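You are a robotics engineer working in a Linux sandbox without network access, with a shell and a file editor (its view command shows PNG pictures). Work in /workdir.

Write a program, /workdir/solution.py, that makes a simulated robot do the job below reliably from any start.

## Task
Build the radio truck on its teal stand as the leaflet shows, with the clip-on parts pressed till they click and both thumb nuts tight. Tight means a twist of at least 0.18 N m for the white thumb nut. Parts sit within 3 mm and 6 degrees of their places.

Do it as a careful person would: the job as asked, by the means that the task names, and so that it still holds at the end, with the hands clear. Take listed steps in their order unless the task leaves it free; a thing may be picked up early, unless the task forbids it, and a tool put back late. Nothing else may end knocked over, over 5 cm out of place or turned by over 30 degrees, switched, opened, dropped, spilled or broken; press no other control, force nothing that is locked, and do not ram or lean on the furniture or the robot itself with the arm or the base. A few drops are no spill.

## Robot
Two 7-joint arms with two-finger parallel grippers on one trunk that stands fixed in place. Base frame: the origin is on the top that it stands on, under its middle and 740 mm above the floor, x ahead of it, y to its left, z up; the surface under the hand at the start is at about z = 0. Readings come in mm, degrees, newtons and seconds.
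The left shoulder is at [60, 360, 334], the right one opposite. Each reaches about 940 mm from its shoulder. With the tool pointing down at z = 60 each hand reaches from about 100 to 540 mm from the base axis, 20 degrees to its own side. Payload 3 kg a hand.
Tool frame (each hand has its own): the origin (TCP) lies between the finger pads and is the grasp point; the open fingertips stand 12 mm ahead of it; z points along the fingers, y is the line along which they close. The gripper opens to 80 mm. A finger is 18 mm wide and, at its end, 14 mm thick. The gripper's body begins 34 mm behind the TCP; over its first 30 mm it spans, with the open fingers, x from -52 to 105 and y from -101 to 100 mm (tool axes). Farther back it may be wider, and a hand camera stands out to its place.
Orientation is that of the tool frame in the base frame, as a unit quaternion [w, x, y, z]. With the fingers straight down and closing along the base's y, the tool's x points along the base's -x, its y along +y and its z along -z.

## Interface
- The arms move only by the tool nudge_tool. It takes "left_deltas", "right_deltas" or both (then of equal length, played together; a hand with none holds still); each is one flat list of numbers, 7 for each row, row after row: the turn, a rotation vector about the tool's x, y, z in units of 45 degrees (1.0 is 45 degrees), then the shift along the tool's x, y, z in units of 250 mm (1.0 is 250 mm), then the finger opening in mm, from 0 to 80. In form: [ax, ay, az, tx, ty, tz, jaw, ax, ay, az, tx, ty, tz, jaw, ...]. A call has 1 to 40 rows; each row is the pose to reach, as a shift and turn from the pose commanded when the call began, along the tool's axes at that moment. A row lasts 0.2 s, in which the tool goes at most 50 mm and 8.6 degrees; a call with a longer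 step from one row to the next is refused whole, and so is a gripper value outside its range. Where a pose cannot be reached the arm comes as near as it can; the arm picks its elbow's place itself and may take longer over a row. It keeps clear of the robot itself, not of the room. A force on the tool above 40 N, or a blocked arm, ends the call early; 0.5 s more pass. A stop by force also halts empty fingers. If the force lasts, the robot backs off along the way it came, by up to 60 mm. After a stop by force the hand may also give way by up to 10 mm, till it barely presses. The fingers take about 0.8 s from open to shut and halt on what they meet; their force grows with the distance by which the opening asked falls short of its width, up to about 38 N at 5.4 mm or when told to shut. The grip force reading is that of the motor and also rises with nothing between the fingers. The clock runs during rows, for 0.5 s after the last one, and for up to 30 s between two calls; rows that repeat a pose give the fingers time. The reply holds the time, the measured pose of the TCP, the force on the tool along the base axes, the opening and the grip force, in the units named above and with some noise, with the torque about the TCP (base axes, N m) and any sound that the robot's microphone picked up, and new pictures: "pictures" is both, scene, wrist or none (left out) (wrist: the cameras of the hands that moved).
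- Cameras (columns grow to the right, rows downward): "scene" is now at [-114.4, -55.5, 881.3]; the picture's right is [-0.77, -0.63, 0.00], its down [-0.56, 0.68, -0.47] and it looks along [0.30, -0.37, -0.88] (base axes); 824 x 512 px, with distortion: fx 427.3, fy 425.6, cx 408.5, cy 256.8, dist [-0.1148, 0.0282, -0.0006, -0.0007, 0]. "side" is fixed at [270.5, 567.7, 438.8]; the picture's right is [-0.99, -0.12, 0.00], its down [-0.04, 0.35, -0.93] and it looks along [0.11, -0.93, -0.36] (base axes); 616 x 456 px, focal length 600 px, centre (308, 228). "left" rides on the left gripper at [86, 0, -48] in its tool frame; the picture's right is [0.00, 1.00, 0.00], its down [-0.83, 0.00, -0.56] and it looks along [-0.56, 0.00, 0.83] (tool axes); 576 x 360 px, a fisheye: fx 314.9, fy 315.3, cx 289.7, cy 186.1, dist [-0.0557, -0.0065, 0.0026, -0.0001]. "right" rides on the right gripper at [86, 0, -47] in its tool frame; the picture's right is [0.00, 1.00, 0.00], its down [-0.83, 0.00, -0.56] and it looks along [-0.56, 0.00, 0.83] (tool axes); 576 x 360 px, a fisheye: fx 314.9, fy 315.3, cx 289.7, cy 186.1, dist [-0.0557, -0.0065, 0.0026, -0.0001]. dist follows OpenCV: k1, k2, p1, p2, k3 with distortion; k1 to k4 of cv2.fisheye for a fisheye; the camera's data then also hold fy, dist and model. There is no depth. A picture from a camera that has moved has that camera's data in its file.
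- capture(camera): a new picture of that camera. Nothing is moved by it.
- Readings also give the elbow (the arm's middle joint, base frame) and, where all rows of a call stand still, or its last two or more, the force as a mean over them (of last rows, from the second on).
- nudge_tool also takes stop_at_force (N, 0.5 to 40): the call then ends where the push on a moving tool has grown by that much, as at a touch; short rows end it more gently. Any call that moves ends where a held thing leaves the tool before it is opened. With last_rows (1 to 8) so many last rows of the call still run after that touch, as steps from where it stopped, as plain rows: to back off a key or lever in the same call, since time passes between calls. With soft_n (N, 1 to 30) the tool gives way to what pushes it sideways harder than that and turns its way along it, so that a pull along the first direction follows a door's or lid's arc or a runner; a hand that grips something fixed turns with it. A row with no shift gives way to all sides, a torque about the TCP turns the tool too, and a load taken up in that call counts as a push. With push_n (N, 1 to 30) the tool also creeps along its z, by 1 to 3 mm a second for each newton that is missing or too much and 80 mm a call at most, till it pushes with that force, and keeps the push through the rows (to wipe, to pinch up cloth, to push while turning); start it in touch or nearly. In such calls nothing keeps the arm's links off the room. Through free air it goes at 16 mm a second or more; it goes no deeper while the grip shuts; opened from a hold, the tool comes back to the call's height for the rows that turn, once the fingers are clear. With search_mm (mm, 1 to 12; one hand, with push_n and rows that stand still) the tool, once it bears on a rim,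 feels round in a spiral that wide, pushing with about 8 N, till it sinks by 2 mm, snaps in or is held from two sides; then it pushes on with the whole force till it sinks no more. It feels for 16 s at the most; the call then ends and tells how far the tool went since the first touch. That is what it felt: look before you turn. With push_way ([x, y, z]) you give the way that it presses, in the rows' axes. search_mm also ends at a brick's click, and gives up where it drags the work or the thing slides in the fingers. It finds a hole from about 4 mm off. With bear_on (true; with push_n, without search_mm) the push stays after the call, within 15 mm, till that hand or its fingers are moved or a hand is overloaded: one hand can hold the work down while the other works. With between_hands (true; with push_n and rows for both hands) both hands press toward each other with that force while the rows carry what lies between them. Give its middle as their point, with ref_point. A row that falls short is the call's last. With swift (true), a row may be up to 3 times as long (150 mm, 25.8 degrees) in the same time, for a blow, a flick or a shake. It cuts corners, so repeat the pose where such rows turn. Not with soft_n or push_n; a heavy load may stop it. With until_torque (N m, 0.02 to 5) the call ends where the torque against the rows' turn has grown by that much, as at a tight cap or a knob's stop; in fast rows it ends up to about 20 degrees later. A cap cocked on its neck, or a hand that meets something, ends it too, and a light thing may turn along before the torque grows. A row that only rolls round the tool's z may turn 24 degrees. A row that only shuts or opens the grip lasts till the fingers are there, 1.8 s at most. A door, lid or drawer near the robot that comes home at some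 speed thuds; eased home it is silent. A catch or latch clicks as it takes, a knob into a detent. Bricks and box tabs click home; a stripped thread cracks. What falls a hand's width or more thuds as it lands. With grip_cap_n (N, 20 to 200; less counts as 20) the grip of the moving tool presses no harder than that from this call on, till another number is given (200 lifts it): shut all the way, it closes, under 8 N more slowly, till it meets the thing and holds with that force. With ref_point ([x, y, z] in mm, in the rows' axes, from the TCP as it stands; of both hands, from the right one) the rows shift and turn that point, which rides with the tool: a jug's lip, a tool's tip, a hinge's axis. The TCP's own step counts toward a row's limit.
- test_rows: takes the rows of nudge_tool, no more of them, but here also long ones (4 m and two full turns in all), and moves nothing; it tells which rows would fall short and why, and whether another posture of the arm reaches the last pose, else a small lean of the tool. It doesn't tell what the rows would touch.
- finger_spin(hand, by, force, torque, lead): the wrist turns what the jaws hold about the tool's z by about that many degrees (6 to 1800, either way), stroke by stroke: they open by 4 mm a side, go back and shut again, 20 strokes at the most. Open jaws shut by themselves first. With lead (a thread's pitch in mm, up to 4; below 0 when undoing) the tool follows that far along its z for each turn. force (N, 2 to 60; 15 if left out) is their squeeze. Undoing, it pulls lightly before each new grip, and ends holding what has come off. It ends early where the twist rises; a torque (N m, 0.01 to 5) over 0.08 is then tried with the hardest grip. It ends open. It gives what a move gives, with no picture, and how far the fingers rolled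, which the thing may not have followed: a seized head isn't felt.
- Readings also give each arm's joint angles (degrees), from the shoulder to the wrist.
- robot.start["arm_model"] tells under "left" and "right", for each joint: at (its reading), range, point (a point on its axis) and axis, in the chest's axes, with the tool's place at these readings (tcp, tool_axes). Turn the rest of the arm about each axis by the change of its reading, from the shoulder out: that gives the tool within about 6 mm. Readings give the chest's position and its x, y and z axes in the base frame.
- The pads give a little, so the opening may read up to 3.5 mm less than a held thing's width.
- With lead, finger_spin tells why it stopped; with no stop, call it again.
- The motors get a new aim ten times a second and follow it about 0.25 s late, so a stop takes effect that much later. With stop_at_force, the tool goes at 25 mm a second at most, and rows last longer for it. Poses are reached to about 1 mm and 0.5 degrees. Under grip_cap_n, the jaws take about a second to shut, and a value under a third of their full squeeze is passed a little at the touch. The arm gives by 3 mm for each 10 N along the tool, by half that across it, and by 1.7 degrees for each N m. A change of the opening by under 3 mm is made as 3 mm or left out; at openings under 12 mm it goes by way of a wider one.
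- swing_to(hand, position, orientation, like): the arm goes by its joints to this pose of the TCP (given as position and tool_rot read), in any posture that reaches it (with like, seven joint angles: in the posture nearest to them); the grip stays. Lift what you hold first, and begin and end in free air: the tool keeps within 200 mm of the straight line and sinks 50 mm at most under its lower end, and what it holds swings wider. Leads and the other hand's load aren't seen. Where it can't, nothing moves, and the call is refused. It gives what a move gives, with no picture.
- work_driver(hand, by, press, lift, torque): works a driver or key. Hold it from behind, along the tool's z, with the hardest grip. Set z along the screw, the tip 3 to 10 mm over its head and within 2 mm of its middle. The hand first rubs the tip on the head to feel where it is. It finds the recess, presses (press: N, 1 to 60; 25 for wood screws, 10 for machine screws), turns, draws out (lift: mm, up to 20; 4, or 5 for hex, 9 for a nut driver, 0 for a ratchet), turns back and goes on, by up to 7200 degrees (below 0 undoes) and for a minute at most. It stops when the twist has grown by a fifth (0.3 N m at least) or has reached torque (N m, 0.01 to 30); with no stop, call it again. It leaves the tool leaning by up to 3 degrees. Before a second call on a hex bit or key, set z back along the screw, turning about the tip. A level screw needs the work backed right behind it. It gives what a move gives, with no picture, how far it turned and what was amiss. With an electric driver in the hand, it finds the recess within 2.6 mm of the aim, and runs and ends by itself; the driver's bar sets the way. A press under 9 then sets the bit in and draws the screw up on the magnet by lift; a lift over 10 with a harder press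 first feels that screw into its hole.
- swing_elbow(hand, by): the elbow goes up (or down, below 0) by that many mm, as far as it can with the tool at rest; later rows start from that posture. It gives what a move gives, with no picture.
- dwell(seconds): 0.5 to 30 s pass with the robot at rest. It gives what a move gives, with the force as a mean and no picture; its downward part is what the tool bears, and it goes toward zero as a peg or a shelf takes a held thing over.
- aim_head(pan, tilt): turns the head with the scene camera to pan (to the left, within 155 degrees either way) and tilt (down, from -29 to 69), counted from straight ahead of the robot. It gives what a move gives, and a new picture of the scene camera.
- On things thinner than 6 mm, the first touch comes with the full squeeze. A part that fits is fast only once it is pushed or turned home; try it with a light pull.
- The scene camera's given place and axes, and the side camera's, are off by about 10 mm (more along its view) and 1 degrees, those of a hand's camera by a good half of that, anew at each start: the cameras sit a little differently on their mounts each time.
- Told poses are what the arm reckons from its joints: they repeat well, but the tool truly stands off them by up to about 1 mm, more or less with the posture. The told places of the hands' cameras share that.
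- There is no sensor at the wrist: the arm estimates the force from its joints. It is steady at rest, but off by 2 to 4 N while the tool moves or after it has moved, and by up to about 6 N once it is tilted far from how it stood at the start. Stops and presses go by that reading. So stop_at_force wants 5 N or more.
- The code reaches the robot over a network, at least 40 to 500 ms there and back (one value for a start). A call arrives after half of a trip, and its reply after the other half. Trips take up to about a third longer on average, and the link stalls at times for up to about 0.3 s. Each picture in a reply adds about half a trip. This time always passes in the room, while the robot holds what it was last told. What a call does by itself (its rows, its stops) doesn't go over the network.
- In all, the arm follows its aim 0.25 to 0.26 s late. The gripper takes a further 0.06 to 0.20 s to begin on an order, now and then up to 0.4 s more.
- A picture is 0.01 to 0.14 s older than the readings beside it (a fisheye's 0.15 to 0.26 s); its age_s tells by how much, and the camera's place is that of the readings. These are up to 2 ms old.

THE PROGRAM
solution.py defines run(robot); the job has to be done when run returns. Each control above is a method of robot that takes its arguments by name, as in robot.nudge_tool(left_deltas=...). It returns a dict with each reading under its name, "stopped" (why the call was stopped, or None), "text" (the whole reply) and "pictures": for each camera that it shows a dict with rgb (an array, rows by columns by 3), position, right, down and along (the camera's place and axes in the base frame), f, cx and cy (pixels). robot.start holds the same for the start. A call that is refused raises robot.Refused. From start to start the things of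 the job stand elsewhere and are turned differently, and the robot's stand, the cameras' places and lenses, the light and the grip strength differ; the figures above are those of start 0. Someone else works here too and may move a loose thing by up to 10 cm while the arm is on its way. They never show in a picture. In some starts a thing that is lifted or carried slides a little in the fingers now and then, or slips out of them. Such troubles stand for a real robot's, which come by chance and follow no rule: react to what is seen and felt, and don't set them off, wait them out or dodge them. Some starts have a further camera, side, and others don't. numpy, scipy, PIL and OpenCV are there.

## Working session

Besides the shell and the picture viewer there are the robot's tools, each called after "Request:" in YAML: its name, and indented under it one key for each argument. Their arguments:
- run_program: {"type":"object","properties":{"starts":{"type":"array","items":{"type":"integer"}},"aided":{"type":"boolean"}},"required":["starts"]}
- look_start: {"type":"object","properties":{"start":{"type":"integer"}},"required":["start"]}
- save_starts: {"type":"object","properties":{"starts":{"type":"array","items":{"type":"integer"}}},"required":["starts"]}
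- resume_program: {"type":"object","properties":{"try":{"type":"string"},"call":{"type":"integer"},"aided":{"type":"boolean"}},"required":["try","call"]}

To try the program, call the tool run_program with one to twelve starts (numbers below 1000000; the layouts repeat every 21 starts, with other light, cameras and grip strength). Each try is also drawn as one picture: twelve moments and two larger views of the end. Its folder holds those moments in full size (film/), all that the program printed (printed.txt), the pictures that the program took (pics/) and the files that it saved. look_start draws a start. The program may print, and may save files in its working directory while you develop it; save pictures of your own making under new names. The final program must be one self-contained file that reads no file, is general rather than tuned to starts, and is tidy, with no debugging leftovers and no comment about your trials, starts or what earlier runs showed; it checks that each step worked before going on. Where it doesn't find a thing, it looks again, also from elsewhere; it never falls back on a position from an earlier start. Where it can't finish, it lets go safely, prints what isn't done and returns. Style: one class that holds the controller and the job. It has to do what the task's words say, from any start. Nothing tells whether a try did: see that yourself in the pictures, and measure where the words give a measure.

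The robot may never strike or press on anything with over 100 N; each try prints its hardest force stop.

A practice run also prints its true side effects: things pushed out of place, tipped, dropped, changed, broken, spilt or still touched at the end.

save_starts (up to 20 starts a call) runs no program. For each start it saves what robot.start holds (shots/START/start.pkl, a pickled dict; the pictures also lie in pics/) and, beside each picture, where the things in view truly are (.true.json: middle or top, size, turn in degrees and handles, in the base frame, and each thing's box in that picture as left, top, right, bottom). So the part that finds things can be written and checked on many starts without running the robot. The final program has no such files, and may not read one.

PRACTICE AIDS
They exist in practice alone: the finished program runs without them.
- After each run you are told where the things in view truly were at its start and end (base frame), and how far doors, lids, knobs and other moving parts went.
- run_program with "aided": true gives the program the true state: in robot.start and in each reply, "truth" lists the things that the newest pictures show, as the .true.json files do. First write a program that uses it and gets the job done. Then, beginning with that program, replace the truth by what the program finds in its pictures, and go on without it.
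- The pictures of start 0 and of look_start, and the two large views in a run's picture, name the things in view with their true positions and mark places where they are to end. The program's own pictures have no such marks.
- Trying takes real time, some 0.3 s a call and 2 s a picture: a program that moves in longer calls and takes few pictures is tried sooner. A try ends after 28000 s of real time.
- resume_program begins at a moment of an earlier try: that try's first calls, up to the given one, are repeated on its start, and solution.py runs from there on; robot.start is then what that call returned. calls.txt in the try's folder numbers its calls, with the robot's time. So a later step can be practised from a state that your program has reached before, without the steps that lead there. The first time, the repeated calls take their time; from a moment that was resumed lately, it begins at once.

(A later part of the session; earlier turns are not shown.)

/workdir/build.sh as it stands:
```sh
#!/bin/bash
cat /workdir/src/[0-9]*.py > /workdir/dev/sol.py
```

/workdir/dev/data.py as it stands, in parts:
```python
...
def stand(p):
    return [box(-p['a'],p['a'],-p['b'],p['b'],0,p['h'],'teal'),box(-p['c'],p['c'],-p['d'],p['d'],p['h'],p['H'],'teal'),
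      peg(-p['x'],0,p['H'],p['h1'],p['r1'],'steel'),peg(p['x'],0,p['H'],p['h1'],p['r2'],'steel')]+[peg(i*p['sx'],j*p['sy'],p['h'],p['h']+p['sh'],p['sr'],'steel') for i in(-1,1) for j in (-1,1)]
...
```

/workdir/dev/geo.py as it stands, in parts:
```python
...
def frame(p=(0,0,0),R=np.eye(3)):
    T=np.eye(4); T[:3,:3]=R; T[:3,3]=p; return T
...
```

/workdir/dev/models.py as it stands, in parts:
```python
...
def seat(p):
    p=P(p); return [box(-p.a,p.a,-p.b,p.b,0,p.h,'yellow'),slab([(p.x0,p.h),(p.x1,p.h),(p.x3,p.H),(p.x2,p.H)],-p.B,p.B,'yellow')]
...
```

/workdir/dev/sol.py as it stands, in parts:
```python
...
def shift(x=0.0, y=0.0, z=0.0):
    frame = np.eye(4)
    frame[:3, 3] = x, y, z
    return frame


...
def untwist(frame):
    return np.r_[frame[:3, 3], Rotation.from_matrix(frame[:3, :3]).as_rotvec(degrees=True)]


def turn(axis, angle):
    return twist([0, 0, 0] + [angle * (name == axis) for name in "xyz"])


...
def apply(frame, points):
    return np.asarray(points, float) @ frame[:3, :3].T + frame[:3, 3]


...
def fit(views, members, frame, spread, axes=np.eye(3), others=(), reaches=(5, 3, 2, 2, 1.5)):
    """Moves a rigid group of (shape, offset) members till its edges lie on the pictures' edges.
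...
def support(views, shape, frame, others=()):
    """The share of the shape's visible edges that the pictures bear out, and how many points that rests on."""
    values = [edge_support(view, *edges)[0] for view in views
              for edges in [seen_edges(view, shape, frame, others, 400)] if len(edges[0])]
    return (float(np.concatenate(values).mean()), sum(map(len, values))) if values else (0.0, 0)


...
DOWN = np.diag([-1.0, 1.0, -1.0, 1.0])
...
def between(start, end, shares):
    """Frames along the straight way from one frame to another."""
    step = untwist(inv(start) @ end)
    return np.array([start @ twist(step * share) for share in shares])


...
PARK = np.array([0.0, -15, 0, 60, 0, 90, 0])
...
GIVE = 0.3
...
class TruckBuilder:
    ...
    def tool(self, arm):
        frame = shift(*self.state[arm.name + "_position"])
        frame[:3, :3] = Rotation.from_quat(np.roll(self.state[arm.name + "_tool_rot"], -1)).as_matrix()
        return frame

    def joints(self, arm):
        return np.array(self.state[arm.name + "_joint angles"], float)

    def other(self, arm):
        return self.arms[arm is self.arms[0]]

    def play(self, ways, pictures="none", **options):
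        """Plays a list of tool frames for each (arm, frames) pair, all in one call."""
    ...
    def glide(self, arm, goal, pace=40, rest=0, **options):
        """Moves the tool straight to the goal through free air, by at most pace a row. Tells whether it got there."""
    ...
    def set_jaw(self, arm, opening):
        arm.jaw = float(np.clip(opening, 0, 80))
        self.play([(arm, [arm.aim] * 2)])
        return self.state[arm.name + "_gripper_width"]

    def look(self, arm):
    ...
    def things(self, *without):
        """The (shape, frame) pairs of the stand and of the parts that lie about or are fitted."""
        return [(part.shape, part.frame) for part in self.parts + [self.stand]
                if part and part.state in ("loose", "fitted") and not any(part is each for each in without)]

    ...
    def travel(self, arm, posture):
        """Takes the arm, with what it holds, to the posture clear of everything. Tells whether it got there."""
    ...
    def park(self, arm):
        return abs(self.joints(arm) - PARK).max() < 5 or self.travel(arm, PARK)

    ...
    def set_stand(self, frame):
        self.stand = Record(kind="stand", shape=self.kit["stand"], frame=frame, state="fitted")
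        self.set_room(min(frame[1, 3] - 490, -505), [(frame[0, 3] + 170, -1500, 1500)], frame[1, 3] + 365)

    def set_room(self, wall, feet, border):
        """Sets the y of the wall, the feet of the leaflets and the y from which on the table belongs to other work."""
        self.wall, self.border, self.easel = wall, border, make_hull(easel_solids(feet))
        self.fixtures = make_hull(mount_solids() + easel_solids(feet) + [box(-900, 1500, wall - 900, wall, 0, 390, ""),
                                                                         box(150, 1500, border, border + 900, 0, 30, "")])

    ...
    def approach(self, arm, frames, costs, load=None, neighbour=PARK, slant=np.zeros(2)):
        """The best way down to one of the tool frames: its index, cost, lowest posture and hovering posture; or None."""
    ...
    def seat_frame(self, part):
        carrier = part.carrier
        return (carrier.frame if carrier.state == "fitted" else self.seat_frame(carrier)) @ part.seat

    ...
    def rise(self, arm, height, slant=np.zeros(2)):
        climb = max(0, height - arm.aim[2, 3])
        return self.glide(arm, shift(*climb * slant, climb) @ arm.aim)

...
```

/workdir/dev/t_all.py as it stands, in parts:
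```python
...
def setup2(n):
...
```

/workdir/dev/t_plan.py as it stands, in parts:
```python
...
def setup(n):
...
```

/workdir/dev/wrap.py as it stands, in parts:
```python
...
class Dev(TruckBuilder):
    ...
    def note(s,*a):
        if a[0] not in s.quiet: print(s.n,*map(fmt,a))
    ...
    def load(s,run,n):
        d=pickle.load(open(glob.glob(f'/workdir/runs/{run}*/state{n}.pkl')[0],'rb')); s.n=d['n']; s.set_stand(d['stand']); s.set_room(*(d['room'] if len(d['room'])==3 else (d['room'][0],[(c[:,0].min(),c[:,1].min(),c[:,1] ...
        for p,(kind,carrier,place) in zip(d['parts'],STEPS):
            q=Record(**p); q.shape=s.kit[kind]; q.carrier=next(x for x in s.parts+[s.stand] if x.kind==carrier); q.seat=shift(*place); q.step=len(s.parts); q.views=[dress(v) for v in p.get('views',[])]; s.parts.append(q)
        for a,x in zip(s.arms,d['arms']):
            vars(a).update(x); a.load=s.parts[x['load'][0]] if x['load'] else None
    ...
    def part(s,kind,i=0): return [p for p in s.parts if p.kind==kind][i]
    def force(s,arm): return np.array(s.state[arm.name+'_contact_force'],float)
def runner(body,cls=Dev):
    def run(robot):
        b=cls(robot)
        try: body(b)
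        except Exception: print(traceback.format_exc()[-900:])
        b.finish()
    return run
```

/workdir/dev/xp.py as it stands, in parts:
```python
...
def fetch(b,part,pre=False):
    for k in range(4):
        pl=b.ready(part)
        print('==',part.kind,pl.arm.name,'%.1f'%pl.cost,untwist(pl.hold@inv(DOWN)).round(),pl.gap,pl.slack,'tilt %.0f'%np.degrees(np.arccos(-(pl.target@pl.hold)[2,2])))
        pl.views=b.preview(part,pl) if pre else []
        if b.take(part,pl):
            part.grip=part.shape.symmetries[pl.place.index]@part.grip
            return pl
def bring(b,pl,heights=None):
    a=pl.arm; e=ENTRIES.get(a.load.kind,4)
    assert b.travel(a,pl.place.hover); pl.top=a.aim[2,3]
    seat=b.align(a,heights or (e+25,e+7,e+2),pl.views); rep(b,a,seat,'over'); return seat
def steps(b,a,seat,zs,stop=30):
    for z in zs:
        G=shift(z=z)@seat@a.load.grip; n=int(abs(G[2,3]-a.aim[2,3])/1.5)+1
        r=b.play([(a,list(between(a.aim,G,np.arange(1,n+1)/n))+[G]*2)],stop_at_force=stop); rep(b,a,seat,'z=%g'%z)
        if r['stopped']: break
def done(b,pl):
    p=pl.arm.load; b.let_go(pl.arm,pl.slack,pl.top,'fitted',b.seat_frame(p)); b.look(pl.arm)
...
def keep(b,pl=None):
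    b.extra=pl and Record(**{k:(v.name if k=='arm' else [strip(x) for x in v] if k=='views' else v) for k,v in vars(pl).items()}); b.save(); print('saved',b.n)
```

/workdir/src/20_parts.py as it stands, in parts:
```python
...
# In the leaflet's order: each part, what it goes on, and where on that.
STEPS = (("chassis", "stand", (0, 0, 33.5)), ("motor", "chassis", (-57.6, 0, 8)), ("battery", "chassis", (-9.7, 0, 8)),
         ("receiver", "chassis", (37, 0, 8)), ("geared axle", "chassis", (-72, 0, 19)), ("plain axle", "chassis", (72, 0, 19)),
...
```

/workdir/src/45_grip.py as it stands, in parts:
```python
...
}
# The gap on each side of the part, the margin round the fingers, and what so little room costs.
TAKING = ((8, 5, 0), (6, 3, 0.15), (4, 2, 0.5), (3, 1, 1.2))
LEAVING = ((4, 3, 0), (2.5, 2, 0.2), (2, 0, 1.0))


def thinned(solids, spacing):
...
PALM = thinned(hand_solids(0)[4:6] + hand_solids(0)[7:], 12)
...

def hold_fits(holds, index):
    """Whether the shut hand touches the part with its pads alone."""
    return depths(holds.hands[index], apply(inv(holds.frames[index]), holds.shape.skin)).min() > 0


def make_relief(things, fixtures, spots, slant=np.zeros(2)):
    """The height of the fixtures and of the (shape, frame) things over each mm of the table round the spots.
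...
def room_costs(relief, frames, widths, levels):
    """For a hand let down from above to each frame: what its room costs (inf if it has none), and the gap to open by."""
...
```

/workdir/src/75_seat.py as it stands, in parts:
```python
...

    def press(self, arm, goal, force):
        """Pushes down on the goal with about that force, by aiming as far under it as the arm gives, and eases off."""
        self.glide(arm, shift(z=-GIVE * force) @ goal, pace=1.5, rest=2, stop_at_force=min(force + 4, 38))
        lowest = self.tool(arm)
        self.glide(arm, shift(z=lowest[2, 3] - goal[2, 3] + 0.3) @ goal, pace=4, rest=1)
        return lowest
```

View /workdir/m1.png

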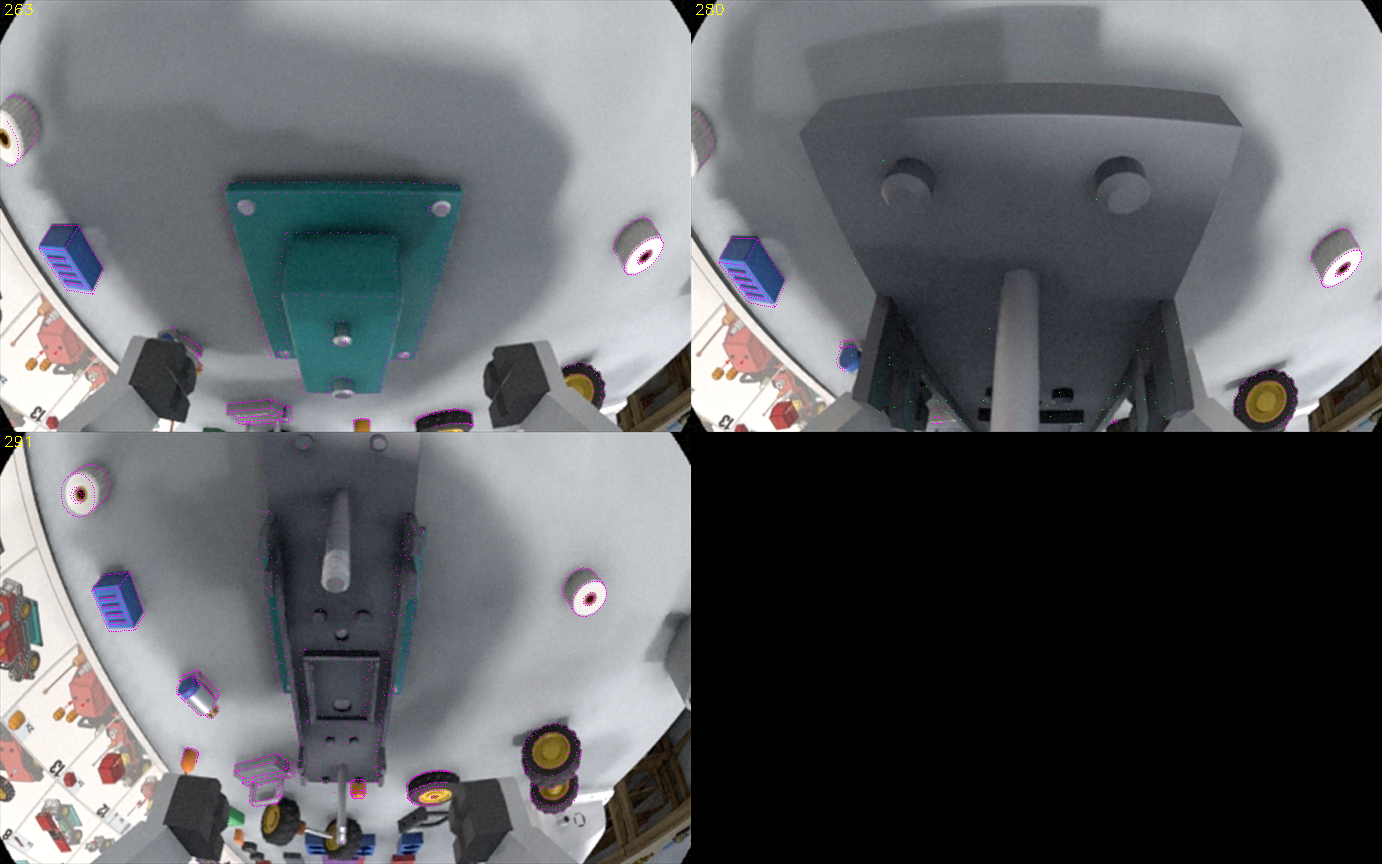

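```bash
cd /workdir; sed -i 's/("chassis", "stand", (0, 0, 33.5))/("chassis", "stand", (0, 0, 34))/' src/20_parts.py; ./build.sh; cat >> dev/xp.py <<'E'
def tip(b,a):
    v=b.look(a); c=b.parts[0]; ot=b.things(c)+([(a.load.shape,v.tool@inv(a.load.grip))] if a.load else [])
    f=fit([v],[(c.shape,np.eye(4))],c.frame,(1.5,1.5,3,1,5,1),c.frame[:3,:3],ot,(8,5,3,2,2,1.5)); b.note('   tip',untwist(inv(c.frame)@f),support([v],c.shape,f,ot))
E
cat > solution.py <<'E'
import sys; sys.path.insert(0,'/workdir/dev')
from xp import *
def body(b):
    b.load('032',291); b.quiet=('place','shut','grip'); b.parts[0].frame=b.seat_frame(b.parts[0])
    for p in b.parts[1:4]:
        pl=fetch(b,p); a=pl.arm; seat=bring(b,pl); keep(b,pl)
        steps(b,a,seat,(2,-1,-3),34); tip(b,a); steps(b,a,seat,(-6,-9),34); tip(b,a); steps(b,a,seat,(0.5,)); done(b,pl)
    keep(b)
run=runner(body)
E
```

```text
(no output)
```

Request:
resume_program:
  try: "032_start1"
  call: 291

```text
start 1: the program ran to its end; ended at 788 s after 101 calls; force stops 0; side effects: none; picture: runs/033_start1/film.png
truly, at the start (base frame, mm): truck chassis middle [195.0, -251.0, 33.0], turned 110.0 degrees; truck battery middle [469.0, 296.0, 9.0], turned -65.0 degrees; plain axle middle [124.0, 156.0, 27.0], turned -150.0 degrees; geared axle middle [359.0, 279.0, 27.0], turned -130.0 degrees; truck body middle [342.0, -358.0, 18.0], turned 83.0 degrees; spare wheel middle [403.0, 153.0, 9.0], turned -148.0 degrees; truck motor middle [425.0, 62.0, 10.0], turned 23.0 degrees; radio receiver middle [214.0, 17.0, 8.0], turned 114.0 degrees; truck bumper middle [328.0, -166.0, 7.0], turned -1.0 degrees; bull bar middle [434.0, -66.0, 13.0], turned -112.0 degrees; white thumb nut middle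 [402.0, -2.0, 7.0], turned 54.0 degrees; white thumb nut middle [182.0, -33.0, 7.0], turned -31.0 degrees; truck seat middle [243.0, -70.0, 17.0], turned -95.0 degrees; roll bar middle [219.0, 302.0, 6.0], turned 157.0 degrees; truck aerial middle [469.0, 158.0, 46.0], turned -107.0 degrees; exhaust stack middle [295.0, 126.0, 7.0], turned 124.0 degrees
truly, at the end (base frame, mm): truck chassis middle [325.0, 0.0, 67.0], turned -90.0 degrees; truck battery middle [325.0, 10.0, 51.0], turned -90.0 degrees; plain axle middle [124.0, 156.0, 27.0], turned -150.0 degrees; geared axle middle [359.0, 279.0, 27.0], turned -130.0 degrees; truck body middle [342.0, -358.0, 18.0], turned 83.0 degrees; spare wheel middle [234.0, 202.0, 9.0], turned 91.0 degrees; truck motor middle [328.0, 57.0, 53.0], turned -88.0 degrees; radio receiver middle [325.0, -37.0, 50.0], turned -90.0 degrees; truck bumper middle [385.0, -202.0, 7.0], turned -120.0 degrees; bull bar middle [399.0, 173.0, 20.0], turned 120.0 degrees; white thumb nut middle [458.0, -97.0, 7.0], turned 43.0 degrees; white thumb nut middle [182.0, -33.0, 7.0], turned -31.0 degrees; truck seat middle [432.0, -173.0, 17.0], turned 150.0 degrees; roll bar middle [219.0, 302.0, 6.0], turned 157.0 degrees; truck aerial middle [469.0, 158.0, 46.0], turned -107.0 degrees; exhaust stack middle [401.0, -427.0, 7.0], turned 0.0 degrees
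== motor left 1.5 [ 8.  3. 20.  0.  0.  0.] 8.0 2.0 tilt 0
302 carrier [-0.8 -1.3 -0.4 -0.0 -0.0 0.3] [0.37 252]
304 carrier [-0.7 -1.0 -0.6 -0.0 -0.1 0.3] [0.40 435]
306 carrier [-0.6 -1.1 -0.6 -0.0 -0.0 0.3] [0.40 572]
307   over off [-0.3 0.2 6.3 0.2 -0.2 0.0] F [0.4 2.5 -1.6] w 32.20
saved 307
308   z=2 off [0.2 0.2 2.5 0.2 -0.2 0.0] F [0.5 1.4 1.0] w 32.20
309   z=-1 off [0.5 0.2 -0.1 0.2 -0.4 -0.1] F [-0.7 -0.7 2.7] w 32.20
310   z=-3 off [0.4 0.6 -0.8 0.2 -0.4 0.0] F [-0.8 -0.1 4.9] w 32.20
311    tip [-0.5 -0.5 1.4 -0.0 -1.0 0.3] [0.22 106]
312   z=-6 off [0.2 0.6 -2.1 -0.1 -0.3 -0.1] F [-1.1 4.2 10.8] w 32.20
313   z=-9 off [-1.3 0.6 -3.6 -0.1 -0.2 0.1] F [0.2 8.6 15.3] w 32.20
314    tip [-0.3 0.1 -0.5 -0.1 -0.7 -0.0] [0.06 105]
315   z=0.5 off [0.1 0.4 0.6 0.1 -0.2 0.0] F [0.6 0.5 -0.5] w 32.00
== battery left 0.6 [ 0.  0. 20.  0.  0.  0.] 8.0 4.0 tilt 0
345 carrier [0.1 -0.7 0.1 0.0 0.0 0.1] [0.41 224]
347 carrier [-0.0 -0.7 0.2 0.0 0.0 0.1] [0.37 385]
349 carrier [-0.1 -0.7 0.2 0.0 0.1 0.1] [0.33 529]
350   over off [0.0 0.1 8.1 -0.0 0.0 -0.1] F [0.2 -0.4 -0.9] w 26.30
saved 350
351   z=2 off [-0.1 0.1 1.6 -0.0 0.0 -0.1] F [-0.4 -1.0 0.0] w 26.30
352   z=-1 off [0.0 -0.1 -0.8 -0.0 0.0 -0.1] F [0.1 -0.4 0.4] w 26.30
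353   z=-3 off [0.5 0.3 -0.8 0.1 -0.1 -0.1] F [-0.8 0.7 5.6] w 26.30
354    tip [-0.5 -0.2 -0.6 0.2 -0.2 0.1] [0.33 90]
355   z=-6 off [0.7 0.6 -0.7 0.1 -0.1 -0.1] F [-0.8 0.8 12.5] w 26.30
356   z=-9 off [0.8 0.7 -0.8 0.1 -0.1 -0.1] F [-2.4 2.9 20.5] w 26.30
357    tip [-0.3 -0.4 -0.1 -0.2 -0.5 0.0] [0.38 92]
358   z=0.5 off [0.3 0.1 0.6 -0.0 0.0 -0.1] F [-0.1 0.1 -0.7] w 26.30
== receiver right 0.4 [ 0.  0. 17.  0.  0.  0.] 8.0 4.0 tilt 0
375 carrier [-0.3 0.3 -0.0 0.0 0.0 -0.0] [0.40 248]
377 carrier [-0.1 0.3 -0.0 -0.0 -0.0 0.0] [0.43 404]
379 carrier [-0.1 0.3 0.0 0.0 -0.0 0.0] [0.42 536]
380   over off [0.1 0.4 6.5 0.1 0.0 0.1] F [0.0 -0.3 2.1] w 31.20
saved 380
381   z=2 off [0.0 0.6 2.9 0.1 0.0 0.1] F [0.2 0.7 3.9] w 31.20
382   z=-1 off [0.0 0.4 0.7 0.1 0.0 0.1] F [0.0 -0.2 5.9] w 31.20
383   z=-3 off [-0.2 0.4 0.6 0.1 0.0 0.1] F [-1.2 -1.5 11.4] w 31.20
384    tip [0.4 0.1 0.4 0.0 0.2 0.3] [0.46 110]
385    heard: snap
385   z=-6 off [-0.5 0.1 -0.4 0.1 -0.2 0.1] F [-3.4 -3.4 17.4] w 31.20
386   z=-9 off [-0.6 0.1 -0.4 0.1 0.0 0.3] F [-4.2 -2.5 24.6] w 31.20
387    tip [0.5 -0.0 0.3 -0.0 0.4 0.6] [0.43 110]
388   z=0.5 off [-0.5 0.0 0.0 0.1 0.0 0.1] F [0.3 0.7 0.4] w 31.20
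saved 392
calls 392 83 s
```

```bash
cd /workdir; head -c 1500 runs/033_start1/printed.txt
```

```text
== motor left 1.5 [ 8.  3. 20.  0.  0.  0.] 8.0 2.0 tilt 0
302 carrier [-0.8 -1.3 -0.4 -0.0 -0.0 0.3] [0.37 252]
304 carrier [-0.7 -1.0 -0.6 -0.0 -0.1 0.3] [0.40 435]
306 carrier [-0.6 -1.1 -0.6 -0.0 -0.0 0.3] [0.40 572]
307   over off [-0.3 0.2 6.3 0.2 -0.2 0.0] F [0.4 2.5 -1.6] w 32.20
saved 307
308   z=2 off [0.2 0.2 2.5 0.2 -0.2 0.0] F [0.5 1.4 1.0] w 32.20
309   z=-1 off [0.5 0.2 -0.1 0.2 -0.4 -0.1] F [-0.7 -0.7 2.7] w 32.20
310   z=-3 off [0.4 0.6 -0.8 0.2 -0.4 0.0] F [-0.8 -0.1 4.9] w 32.20
311    tip [-0.5 -0.5 1.4 -0.0 -1.0 0.3] [0.22 106]
312   z=-6 off [0.2 0.6 -2.1 -0.1 -0.3 -0.1] F [-1.1 4.2 10.8] w 32.20
313   z=-9 off [-1.3 0.6 -3.6 -0.1 -0.2 0.1] F [0.2 8.6 15.3] w 32.20
314    tip [-0.3 0.1 -0.5 -0.1 -0.7 -0.0] [0.06 105]
315   z=0.5 off [0.1 0.4 0.6 0.1 -0.2 0.0] F [0.6 0.5 -0.5] w 32.00
== battery left 0.6 [ 0.  0. 20.  0.  0.  0.] 8.0 4.0 tilt 0
345 carrier [0.1 -0.7 0.1 0.0 0.0 0.1] [0.41 224]
347 carrier [-0.0 -0.7 0.2 0.0 0.0 0.1] [0.37 385]
349 carrier [-0.1 -0.7 0.2 0.0 0.1 0.1] [0.33 529]
350   over off [0.0 0.1 8.1 -0.0 0.0 -0.1] F [0.2 -0.4 -0.9] w 26.30
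saved 350
351   z=2 off [-0.1 0.1 1.6 -0.0 0.0 -0.1] F [-0.4 -1.0 0.0] w 26.30
352   z=-1 off [0.0 -0.1 -0.8 -0.0 0.0 -0.1] F [0.1 -0.4 0.4] w 26.30
353   z=-3 off [0.5 0.3 -0.8 0.1 -0.1 -0.1] F [-0.8 0.7 5.6] w 26.30
354    tip [-0.5 -0.2 -0.6 0.2 -0.2 0.1] [0.33 90]
355   z=-6 off [0.7 0.6 -0.7 0.1 -0.1 -0.1] F [-0.8 0.8 12.5] w 26.30
356   z=-9 off [0.8 0.7 -0.8 0.1 -0.1 -0.1] F [-2.4 2.9 20.5] 
```

```bash
cd /workdir
python3 - <<'E'
p='src/45_grip.py'; s=open(p).read()
s=s.replace('''# The gap on each side''','''# Where the fingertips may press a part home: the point, the radius of a small top there, and the fingers' opening.
PRESSES = {
    "motor": [((0, 1, 19.6), 0, 0)], "battery": [((0, 0, 16.2), 0, 0)], "receiver": [((0, 0, 16), 0, 0)],
    "geared axle": [((0, 0, 27.6), 0, 72)], "plain axle": [((0, 0, 27.6), 0, 72), ((0, 0, 3), 0, 0)],
    "bumper": [((-1, 0, 12), 0, 0)], "bull bar": [((-1, 0, 8), 0, 0), ((3, 0, 8), 0, 42)], "roll bar": [((0, 0, 58.3), 0, 0)],
    "seat": [((6, 0, 11.6), 0, 0)], "exhaust": [((0, 0, 41.9), 4, 0)], "aerial": [((0, 0, 91.2), 3, 0)],
    "cab": [((-14, 0, 48.3), 0, 0)], "beacon": [((0, 0, 15.4), 6, 0)],
}
# The gap on each side''')
s=s.replace('''LEAVING = ((4, 3, 0), (2.5, 2, 0.2), (2, 0, 1.0))
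''','''LEAVING = ((4, 3, 0), (2.5, 2, 0.2), (2, 0, 1.0))
TOUCHING = ((0, 3, 0), (0, 1, 0.6))
''')
s=s.replace('''def hold_fits(''','''def touch_frames(presses):
    """The tool frames and openings with which the fingertips rest on these points: a small top under one, else their low edge."""
    frames, openings = [], []
    for point, radius, opening in presses:
        for yaw, lean in np.ndindex(2 if opening else 12, 9):
            angle = 9 * lean - 36
            tip = (0, 6, -12) if radius else (8.5 * np.sign(angle), 0, -12)
            frames.append(shift(z=radius * np.tan(np.radians(abs(angle)))) @ shift(*point) @ turn("z", yaw * (180 if opening else 30))
                          @ DOWN @ turn("y", angle) @ shift(*tip))
            openings.append(opening)
    return np.array(frames), np.array(openings, float)


def hold_fits(''')
open(p,'w').write(s)
p='src/20_parts.py'; s=open(p).read()
s+='''# Parts far out on the chassis, which tips off its stand unless its other end is held down while they are pressed.
OUTBOARD = ("motor", "geared axle", "plain axle", "bumper", "bull bar")
'''
open(p,'w').write(s)
p='src/75_seat.py'; s=open(p).read()
s=s[:s.index('    def press(')]+'''    def plan_touch(self, arm, place, presses, neighbour=PARK, shunned=None):
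        """How the arm best rests its fingertips on one of the points given in the place's frame, or None.

        If a point is shunned, the hand leaves room round it for the other one."""
        frames, openings = touch_frames(presses)
        frames = place @ frames
        relief = make_relief(self.things(), self.fixtures, frames[:, :2, 3])
        costs = room_costs(relief, shift(z=3) @ frames, openings, TOUCHING)[0]
        if shunned is not None:
            points = PALM @ frames[:, :3, :3].transpose(0, 2, 1) + frames[:, None, :3, 3]
            points = np.hstack([points, (frames[:, :3, 3] - 207 * frames[:, :3, 2])[:, None]])
            costs += np.maximum(0, 170 - norm(points[..., :2] - shunned[:2], axis=2).min(1)) / 40
        plan = self.approach(arm, frames, costs, neighbour=neighbour)
        if plan:
            plan.arm, plan.frame, plan.opening = arm, inv(place) @ frames[plan.index], openings[plan.index]
        return plan

    def far_post(self, part):
        return (-90 * np.sign(part.seat[0, 3]), 0, 64.5), 3, 0

    def plan_steadying(self, part, arm, posture):
        """How the other hand holds the far end of the chassis down while the arm stands in this posture."""
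        return self.plan_touch(self.other(arm), part.carrier.frame, [self.far_post(part)], posture)

    def push(self, goals, force):
        """Pushes each (arm, frame) down with about that force, by aiming as far under it as the arms give, and eases off.

        Tells whether something snapped in."""
        count, depths = len(self.sounds), np.r_[np.arange(0, GIVE * force, 1.5), [GIVE * force] * 3]
        self.play([(arm, [shift(z=-depth) @ goal for depth in depths]) for arm, goal in goals], stop_at_force=min(force + 6, 39))
        self.note("pushed", *[x for arm, goal in goals for x in (self.tool(arm)[:3, 3] - goal[:3, 3], self.force(arm))])
        self.play([(arm, list(between(arm.aim, shift(z=0.5) @ goal, (0.3, 0.6, 1, 1)))) for arm, goal in goals])
        return any("snap" in sound or "click" in sound for sound in self.sounds[count:])

    def reach_down(self, plan, place):
        """Brings the fingertips just over the spot that they are to press. Gives the tool's frame there, or None."""
        arm, goal = plan.arm, place @ plan.frame
        arm.jaw = plan.opening
        if not self.travel(arm, plan.hover):
            return None
        plan.top = arm.aim[2, 3]
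        self.set_jaw(arm, plan.opening)
        return goal if self.glide(arm, shift(z=12) @ goal) and self.glide(arm, shift(z=2) @ goal, rest=2, stop_at_force=12) else None

    def press(self, part, arm, goal, force):
        """Presses the part home with the arm, whose tool is then at the goal, holding the chassis down if it would tip."""
        if part.kind not in OUTBOARD:
            return self.push([(arm, goal)], force)
        plan = self.plan_steadying(part, arm, self.joints(arm))
        if plan is None:
            return False
        post = self.reach_down(plan, part.carrier.frame)
        clicked = post is not None and self.push([(arm, goal), (plan.arm, post)], force)
        self.rise(plan.arm, getattr(plan, "top", 0))
        self.park(plan.arm)
        return clicked

    def plan_thumbing(self, part):
        plans = []
        for arm in self.arms:
            post = apply(part.carrier.frame, self.far_post(part)[0]) if part.kind in OUTBOARD else None
            plan = self.plan_touch(arm, part.frame, PRESSES[part.kind], shunned=post)
            if plan and post is not None:
                helper = self.plan_steadying(part, arm, plan.posture)
                plan.cost += helper.cost if helper else np.inf
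            plans += [plan] if plan and np.isfinite(plan.cost) else []
        return min(plans, key=lambda plan: plan.cost, default=None)

    def thumb(self, part, force):
        """Presses a part that rests on its seat home with the fingertips. Tells whether it snapped in."""
        plan = self.plan_thumbing(part)
        if plan is None:
            return False
        self.note("thumb", part.kind, plan.arm.name, plan.cost, untwist(plan.frame @ inv(DOWN)), plan.opening)
        self.park(self.other(plan.arm))
        goal = self.reach_down(plan, part.frame)
        clicked = goal is not None and self.press(part, plan.arm, goal, force)
        self.rise(plan.arm, getattr(plan, "top", 0))
        return clicked
'''
open(p,'w').write(s)
E
./build.sh; cd dev; cat > t_press.py <<'E'
from t_all import *
import sys
b=setup2(1); b.note=lambda *a:0
F,_=touch_frames([((0,0,0),0,0)]); print([apply(f,[[9,0,12],[-9,0,12]])[:,2].round(1).tolist() for f in F[[0,8]]])
for x,y in [(325,0),(275,0),(325,-150),(275,-150),(325,-300),(275,-300)]:
    b.set_stand(shift(x,y)@turn('z',-90)); b.set_room(y-540,[(x+190,y-215,y+215)],y+365); out=[]; t=time.time()
    for p in b.parts: p.state='lost'
    for p in b.parts:
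        p.frame,p.state=b.seat_frame(p),'fitted'
        if p.kind in PRESSES:
            pl=b.plan_thumbing(p); out.append(p.kind[:4]+':'+('%s%.1f/%d'%(pl.arm.name[0],pl.cost,round(np.degrees(np.arccos(-pl.frame[2,2])))) if pl else 'XX'))
    print(x,y,*out,'%.0fs'%(time.time()-t))
print([tuple((np.round(setup(n).stand.frame[:2,3])).astype(int).tolist()) for n in range(0,20)])
E
python3 t_press.py
```

```text
[[-0.3, 10.3], [10.3, -0.3]]
325 0 moto:l2.8/0 batt:l0.0/0 rece:l0.0/0 gear:l1.5/36 plai:r1.4/36 bump:l0.8/36 bull:XX roll:l0.0/0 seat:l0.1/9 exha:l0.0/0 aeri:l0.0/0 cab:l0.0/0 beac:l0.0/0 beac:l0.0/0 4s
275 0 moto:l2.8/0 batt:l0.0/0 rece:l0.0/0 gear:l1.5/36 plai:r1.4/36 bump:l0.8/36 bull:XX roll:l0.0/0 seat:l0.1/9 exha:l0.0/0 aeri:l0.0/0 cab:l0.0/0 beac:l0.0/0 beac:l0.0/0 4s
325 -150 moto:l2.8/0 batt:l0.0/0 rece:l0.0/0 gear:l1.5/36 plai:r1.4/36 bump:l0.8/36 bull:XX roll:l0.0/0 seat:l0.1/9 exha:l0.0/0 aeri:l0.0/0 cab:l0.0/0 beac:l0.0/0 beac:l0.0/0 4s
275 -150 moto:l2.8/0 batt:l0.0/0 rece:l0.0/0 gear:l1.5/36 plai:r1.4/36 bump:l0.8/36 bull:XX roll:l0.0/0 seat:l0.1/9 exha:l0.0/0 aeri:l0.0/0 cab:l0.0/0 beac:l0.0/0 beac:l0.0/0 4s
325 -300 moto:l2.8/0 batt:l0.0/0 rece:l0.0/0 gear:l1.5/36 plai:r1.4/36 bump:l0.8/36 bull:XX roll:l0.0/0 seat:l0.1/9 exha:l0.0/0 aeri:l0.0/0 cab:l0.0/0 beac:l0.0/0 beac:l0.0/0 3s
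275 -300 moto:l2.8/0 batt:l0.0/0 rece:l0.0/0 gear:l1.5/36 plai:r1.4/36 bump:l0.8/36 bull:XX roll:l0.0/0 seat:l0.1/9 exha:l0.0/0 aeri:l0.0/0 cab:l0.0/0 beac:l0.0/0 beac:l0.0/0 3s
[(325, -300), (325, 0), (325, 0), (275, 0), (325, -300), (275, -200), (275, -250), (325, 0), (325, 0), (325, 0), (325, 0), (325, 0), (325, 0), (325, -100), (325, -50), (275, -50), (275, -200), (275, 0), (275, 0), (325, 0)]
```

```bash
cd /workdir; python3 - <<'E'
p='src/75_seat.py'; s=open(p).read()
s=s.replace('''            points = np.hstack([points, (frames[:, :3, 3] - 207 * frames[:, :3, 2])[:, None]])
            costs += np.maximum(0, 170 - norm(points[..., :2] - shunned[:2], axis=2).min(1)) / 40
''','''            wrists = frames[:, :3, 3] - 207 * frames[:, :3, 2]
            costs += (np.maximum(0, 90 - norm(points[..., :2] - shunned[:2], axis=2).min(1))
                      + np.maximum(0, 175 - norm(wrists[:, :2] - shunned[:2], axis=1)) / 3) / 30
''')
open(p,'w').write(s)
p='src/45_grip.py'; s=open(p).read()
s=s.replace('"bull bar": [((-1, 0, 8), 0, 0), ((3, 0, 8), 0, 42)]','"bull bar": [((12.8, 0, 37.8), 0, 0)]')
open(p,'w').write(s)
E
./build.sh; cd dev; sed -i 's/out=\[\]; t=time.time()/out=[]; t=time.time(); b.parts[0].carrier=b.stand/; $d; s/^F,_=.*//' t_press.py; python3 t_press.py
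```

```text
325 0 moto:l1.0/9 batt:l0.0/0 rece:l0.0/0 gear:l0.7/9 plai:r0.6/9 bump:l1.2/0 bull:r0.5/9 roll:l0.0/0 seat:l0.1/9 exha:l0.0/0 aeri:l0.0/0 cab:l0.0/0 beac:l0.0/0 beac:l0.0/0 4s
275 0 moto:l1.6/9 batt:l0.0/0 rece:l0.0/0 gear:l1.8/18 plai:r1.7/18 bump:l2.0/0 bull:r1.2/9 roll:r0.0/0 seat:l0.1/9 exha:l0.0/0 aeri:r0.0/0 cab:l0.0/0 beac:l0.0/0 beac:l0.0/0 4s
325 -150 moto:l1.4/9 batt:l0.0/0 rece:l0.0/0 gear:l1.1/9 plai:r1.2/9 bump:l1.0/0 bull:r0.7/27 roll:l0.0/0 seat:l0.1/9 exha:l0.0/0 aeri:l0.0/0 cab:l0.0/0 beac:l0.0/0 beac:l0.0/0 4s
275 -150 moto:l1.7/9 batt:l0.0/0 rece:l0.0/0 gear:l1.3/9 plai:r1.2/9 bump:l1.5/0 bull:r1.0/36 roll:l0.0/0 seat:l0.0/9 exha:l0.0/9 aeri:l0.0/0 cab:l0.0/0 beac:l0.0/0 beac:l0.0/0 4s
325 -300 moto:l1.1/9 batt:l0.0/9 rece:l0.2/18 gear:l0.9/9 plai:r1.6/9 bump:l1.3/0 bull:r1.0/27 roll:l0.0/0 seat:l0.3/9 exha:l0.4/27 aeri:l0.1/18 cab:l0.2/18 beac:l0.2/18 beac:l0.0/9 4s
275 -300 moto:l1.8/9 batt:l0.3/9 rece:l0.6/18 gear:l1.1/18 plai:r1.7/9 bump:l1.6/0 bull:r0.8/36 roll:l0.3/9 seat:l0.5/9 exha:l0.8/18 aeri:l0.4/27 cab:l0.4/18 beac:l0.5/18 beac:l0.4/9 4s
```

```bash
cd /workdir; cat > solution.py <<'E'
import sys; sys.path.insert(0,'/workdir/dev')
from xp import *
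def body(b):
    b.load('033',392); b.quiet=('place','shut','carrier')
    print(b.thumb(b.parts[1],28))
    for p in b.parts[4:6]:
        pl=fetch(b,p); a=pl.arm; seat=bring(b,pl,(30,14)); keep(b,pl)
        steps(b,a,seat,(9,6,4,2),8); b.look(a); done(b,pl); keep(b); print(b.thumb(p,28)); b.look(a)
    keep(b)
run=runner(body)
E
```

```text
(no output)
```

Request:
resume_program:
  try: "033_start1"
  call: 392

```text
start 1: the program ran to its end; ended at 898 s after 57 calls; force stops 0; side effects: none; picture: runs/034_start1/film.png
truly, at the start (base frame, mm): truck chassis middle [195.0, -251.0, 33.0], turned 110.0 degrees; truck battery middle [469.0, 296.0, 9.0], turned -65.0 degrees; plain axle middle [124.0, 156.0, 27.0], turned -150.0 degrees; geared axle middle [359.0, 279.0, 27.0], turned -130.0 degrees; truck body middle [342.0, -358.0, 18.0], turned 83.0 degrees; spare wheel middle [403.0, 153.0, 9.0], turned -148.0 degrees; truck motor middle [425.0, 62.0, 10.0], turned 23.0 degrees; radio receiver middle [214.0, 17.0, 8.0], turned 114.0 degrees; truck bumper middle [328.0, -166.0, 7.0], turned -1.0 degrees; bull bar middle [434.0, -66.0, 13.0], turned -112.0 degrees; white thumb nut middle [402.0, -2.0, 7.0], turned 54.0 degrees; white thumb nut middle [182.0, -33.0, 7.0], turned -31.0 degrees; truck seat middle [243.0, -70.0, 17.0], turned -95.0 degrees; roll bar middle [219.0, 302.0, 6.0], turned 157.0 degrees; truck aerial middle [469.0, 158.0, 46.0], turned -107.0 degrees; exhaust stack middle [295.0, 126.0, 7.0], turned 124.0 degrees
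truly, at the end (base frame, mm): truck chassis middle [325.0, 0.0, 67.0], turned -89.0 degrees; truck battery middle [479.0, 276.0, 9.0], turned -63.0 degrees; plain axle middle [124.0, 156.0, 27.0], turned -150.0 degrees; geared axle middle [360.0, 279.0, 27.0], turned -129.0 degrees; truck body middle [342.0, -358.0, 18.0], turned 83.0 degrees; spare wheel middle [234.0, 202.0, 9.0], turned 91.0 degrees; truck motor middle [327.0, 58.0, 52.0], turned -89.0 degrees; radio receiver middle [326.0, -37.0, 50.0], turned -90.0 degrees; truck bumper middle [385.0, -202.0, 7.0], turned -120.0 degrees; bull bar middle [399.0, 173.0, 20.0], turned 120.0 degrees; white thumb nut middle [458.0, -97.0, 7.0], turned 43.0 degrees; white thumb nut middle [182.0, -33.0, 7.0], turned -31.0 degrees; truck seat middle [432.0, -173.0, 17.0], turned 150.0 degrees; roll bar middle [219.0, 302.0, 6.0], turned 157.0 degrees; truck aerial middle [469.0, 158.0, 46.0], turned -107.0 degrees; exhaust stack middle [401.0, -427.0, 7.0], turned 0.0 degrees
392 thumb motor left 0.99 [6.5 1.0 32.8 -0.0 -9.0 -0.0] 0.00
405    heard: snap
405 pushed [-0.3 0.6 0.1] [-4.8 4.5 23.3] [0.3 0.5 1.1] [-8.1 -7.9 31.0]
True
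== geared axle right 0.2 [  0. -43.  26.   0.   0. 180.] 8.0 4.0 tilt 0
== geared axle right 0.2 [  0. -43.  26.   0.   0. 180.] 8.0 4.0 tilt 0
== geared axle right 0.2 [  0. -43.  26.   0.   0. 180.] 8.0 4.0 tilt 0
== geared axle right 0.2 [  0. -43.  26.   0.   0. 180.] 8.0 4.0 tilt 0
Traceback (most recent call last):
  File "/workdir/dev/wrap.py", line 57, in run
    try: body(b)
         ~~~~^^^
  File "solution.py", line 7, in body
    pl=fetch(b,p); a=pl.arm; seat=bring(b,pl,(30,14)); keep(b,pl)
                     ^^^^^^
AttributeError: 'NoneType' object has no attribute 'arm'

calls 449 53 s
```

```bash
cd /workdir/dev; python3 show.py 034; python3 show.py 033; python3 show.py 034 415 417 -c 2 -z 1; cp ../m1.png ../m2.png; python3 show.py 033 324 332 334 336 -c 2 -z 1; python3 -c "
import cv2,numpy as np
a,b=cv2.imread('../m2.png'),cv2.imread('../m1.png'); cv2.imwrite('../m1.png',np.vstack([a,b]))"
```

```text
[415, 417, 424, 426, 433, 435, 442, 444]
[294, 296, 302, 304, 306, 311, 314, 319, 321, 323, 329, 336, 338, 345, 347, 349, 354, 357, 362, 367, 369, 375, 377, 379, 384, 387, 392]
```

View /workdir/m1.png

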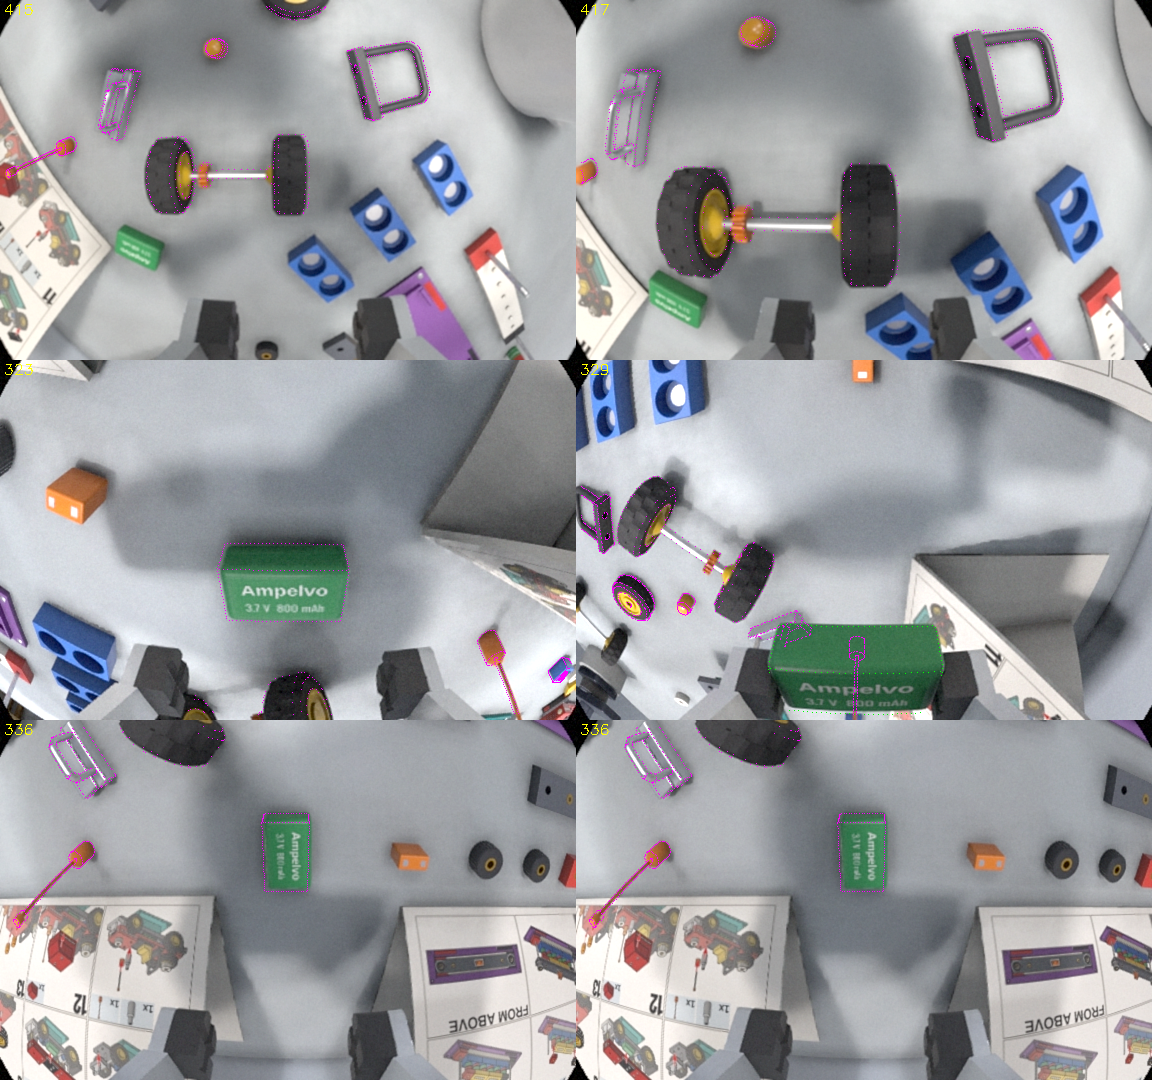

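```bash
cd /workdir; cat > solution.py <<'E'
import sys; sys.path.insert(0,'/workdir/dev')
from xp import *
def body(b):
    b.load('033',392); b.n=412; b.quiet=('place','carrier'); b.parts[2].state='lost'
    for a in b.arms: a.aim=b.tool(a)
    b.holding=lambda a: a.load is not None and b.state[a.name+'_gripper_width']>a.load.width-9
    for p in b.parts[4:6]:
        pl=fetch(b,p); a=pl.arm; p.width=b.state[a.name+'_gripper_width']+3; seat=bring(b,pl,(30,14)); keep(b,pl)
        steps(b,a,seat,(9,6,4,2),8); b.look(a); done(b,pl); keep(b); print(b.thumb(p,28)); b.look(a)
    keep(b)
run=runner(body)
E
sed -n 405,420p runs/034_start1/calls.txt | tr '\n' ';'
```

```text
405 817.1 s nudge_tool;406 818.7 s nudge_tool;407 819.9 s nudge_tool;408 822.4 s swing_to;409 824.8 s swing_to;410 825.9 s nudge_tool;411 829.5 s swing_to;412 832.6 s swing_to;413 834.5 s swing_to;414 836.5 s swing_to;415 838.0 s nudge_tool;416 840.6 s nudge_tool;417 841.8 s nudge_tool;418 845.4 s nudge_tool;419 846.7 s nudge_tool;420 848.3 s nudge_tool;
```

Request:
resume_program:
  try: "034_start1"
  call: 412

```text
start 1: the program ran to its end; ended at 990 s after 85 calls; force stops 0; side effects: none; picture: runs/035_start1/film.png
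truly, at the start (base frame, mm): truck chassis middle [195.0, -251.0, 33.0], turned 110.0 degrees; truck battery middle [469.0, 296.0, 9.0], turned -65.0 degrees; plain axle middle [124.0, 156.0, 27.0], turned -150.0 degrees; geared axle middle [359.0, 279.0, 27.0], turned -130.0 degrees; truck body middle [342.0, -358.0, 18.0], turned 83.0 degrees; spare wheel middle [403.0, 153.0, 9.0], turned -148.0 degrees; truck motor middle [425.0, 62.0, 10.0], turned 23.0 degrees; radio receiver middle [214.0, 17.0, 8.0], turned 114.0 degrees; truck bumper middle [328.0, -166.0, 7.0], turned -1.0 degrees; bull bar middle [434.0, -66.0, 13.0], turned -112.0 degrees; white thumb nut middle [402.0, -2.0, 7.0], turned 54.0 degrees; white thumb nut middle [182.0, -33.0, 7.0], turned -31.0 degrees; truck seat middle [243.0, -70.0, 17.0], turned -95.0 degrees; roll bar middle [219.0, 302.0, 6.0], turned 157.0 degrees; truck aerial middle [469.0, 158.0, 46.0], turned -107.0 degrees; exhaust stack middle [295.0, 126.0, 7.0], turned 124.0 degrees
truly, at the end (base frame, mm): truck chassis middle [260.0, 42.0, 37.0], turned -80.0 degrees; truck battery middle [479.0, 276.0, 9.0], turned -63.0 degrees; plain axle middle [294.0, -215.0, 28.0], turned -88.0 degrees; geared axle middle [256.0, 87.0, 27.0], turned -82.0 degrees; truck body middle [343.0, -359.0, 18.0], turned 84.0 degrees; spare wheel middle [234.0, 202.0, 9.0], turned 91.0 degrees; truck motor middle [254.0, 99.0, 21.0], turned -80.0 degrees; radio receiver middle [268.0, 5.0, 21.0], turned -80.0 degrees; truck bumper middle [385.0, -202.0, 7.0], turned -120.0 degrees; bull bar middle [399.0, 173.0, 20.0], turned 120.0 degrees; white thumb nut middle [458.0, -97.0, 7.0], turned 43.0 degrees; white thumb nut middle [182.0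, -33.0, 7.0], turned -31.0 degrees; truck seat middle [432.0, -173.0, 17.0], turned 150.0 degrees; roll bar middle [219.0, 302.0, 6.0], turned 157.0 degrees; truck aerial middle [469.0, 158.0, 46.0], turned -107.0 degrees; exhaust stack middle [401.0, -427.0, 7.0], turned 0.0 degrees
== geared axle right 0.2 [  0. -43.  26.   0.   0. 180.] 8.0 4.0 tilt 0
419 shut 15.10 22.50 [-0.4 -0.5 -0.4 -0.1 -0.0 0.1]
424 grip [0.3 0.0 0.1 0.1 0.4 -0.1] [0.05 283]
426 grip [0.2 0.1 0.0 0.1 0.2 0.2] [0.07 283]
427   short right [282.4 77.0 97.4] [0.2 4.1 4.2] 1.39 [62 15 1 140 -1 23 -28] []
427   over off [-5.1 0.6 18.7 0.8 0.5 1.0] F [0.4 6.1 9.6] w 14.60
saved 427
428   z=9 off [0.5 0.3 8.4 0.4 -0.2 -0.3] F [0.0 5.1 8.1] w 15.90
429   z=6 off [0.4 0.2 7.2 0.4 0.1 -0.4] F [-0.1 5.5 11.4] w 15.90
430   z=4 off [0.3 1.1 6.1 0.7 0.1 -0.4] F [1.0 5.2 13.0] w 15.90
431   z=2 off [1.7 -0.6 0.5 0.1 -0.1 -0.7] F [0.6 3.7 8.1] w 16.90
434   short right [282.0 68.9 92.0] [-0.2 -4.0 -4.2] 1.25 [60 16 2 140 1 24 -28] []
saved 436
436 thumb geared axle left 0.72 [6.5 0.0 40.8 -0.0 -9.0 -0.0] 72.00
449 pushed [0.1 0.7 -7.8] [0.5 0.0 0.7] [0.5 -0.5 -8.4] [-0.1 -0.2 2.3]
False
== plain axle right 0.4 [  0.  43.  26.   0.   0. 180.] 8.0 4.0 tilt 0
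464 shut 15.10 22.50 [-0.1 -0.4 -0.1 0.1 -0.0 0.1]
469 grip [0.1 0.4 -0.0 -0.2 0.3 0.3] [0.09 285]
471 grip [0.2 0.2 -0.1 -0.1 0.3 0.1] [0.13 283]
472   over off [0.3 0.0 13.7 0.2 -0.0 -0.3] F [0.3 -0.2 2.0] w 20.30
saved 472
473   z=9 off [0.6 -0.3 9.5 -0.1 -0.1 -0.3] F [-0.4 0.0 3.0] w 21.30
474   z=6 off [0.8 -0.5 7.0 -0.1 -0.1 0.1] F [-1.0 0.0 3.3] w 21.30
475   z=4 off [0.6 -0.2 5.2 -0.4 -0.1 0.2] F [-2.6 0.1 4.2] w 21.30
476   z=2 off [0.8 -0.6 2.8 -0.2 -0.1 0.2] F [-1.7 -0.3 3.3] w 21.30
saved 481
481 thumb plain axle right 0.64 [-6.5 -0.0 40.8 14.1 -0.0 179.4] 72.00
491 pushed [0.4 -0.4 -8.6] [0.0 -0.1 1.0] [-0.4 0.5 -8.8] [1.0 1.5 -0.8]
False
saved 497
calls 497 85 s
```

```bash
cd /workdir/dev; python3 show.py 035 424 426 432 436 469 477 -c 2 -z 1.1
```

```text
(no output)
```

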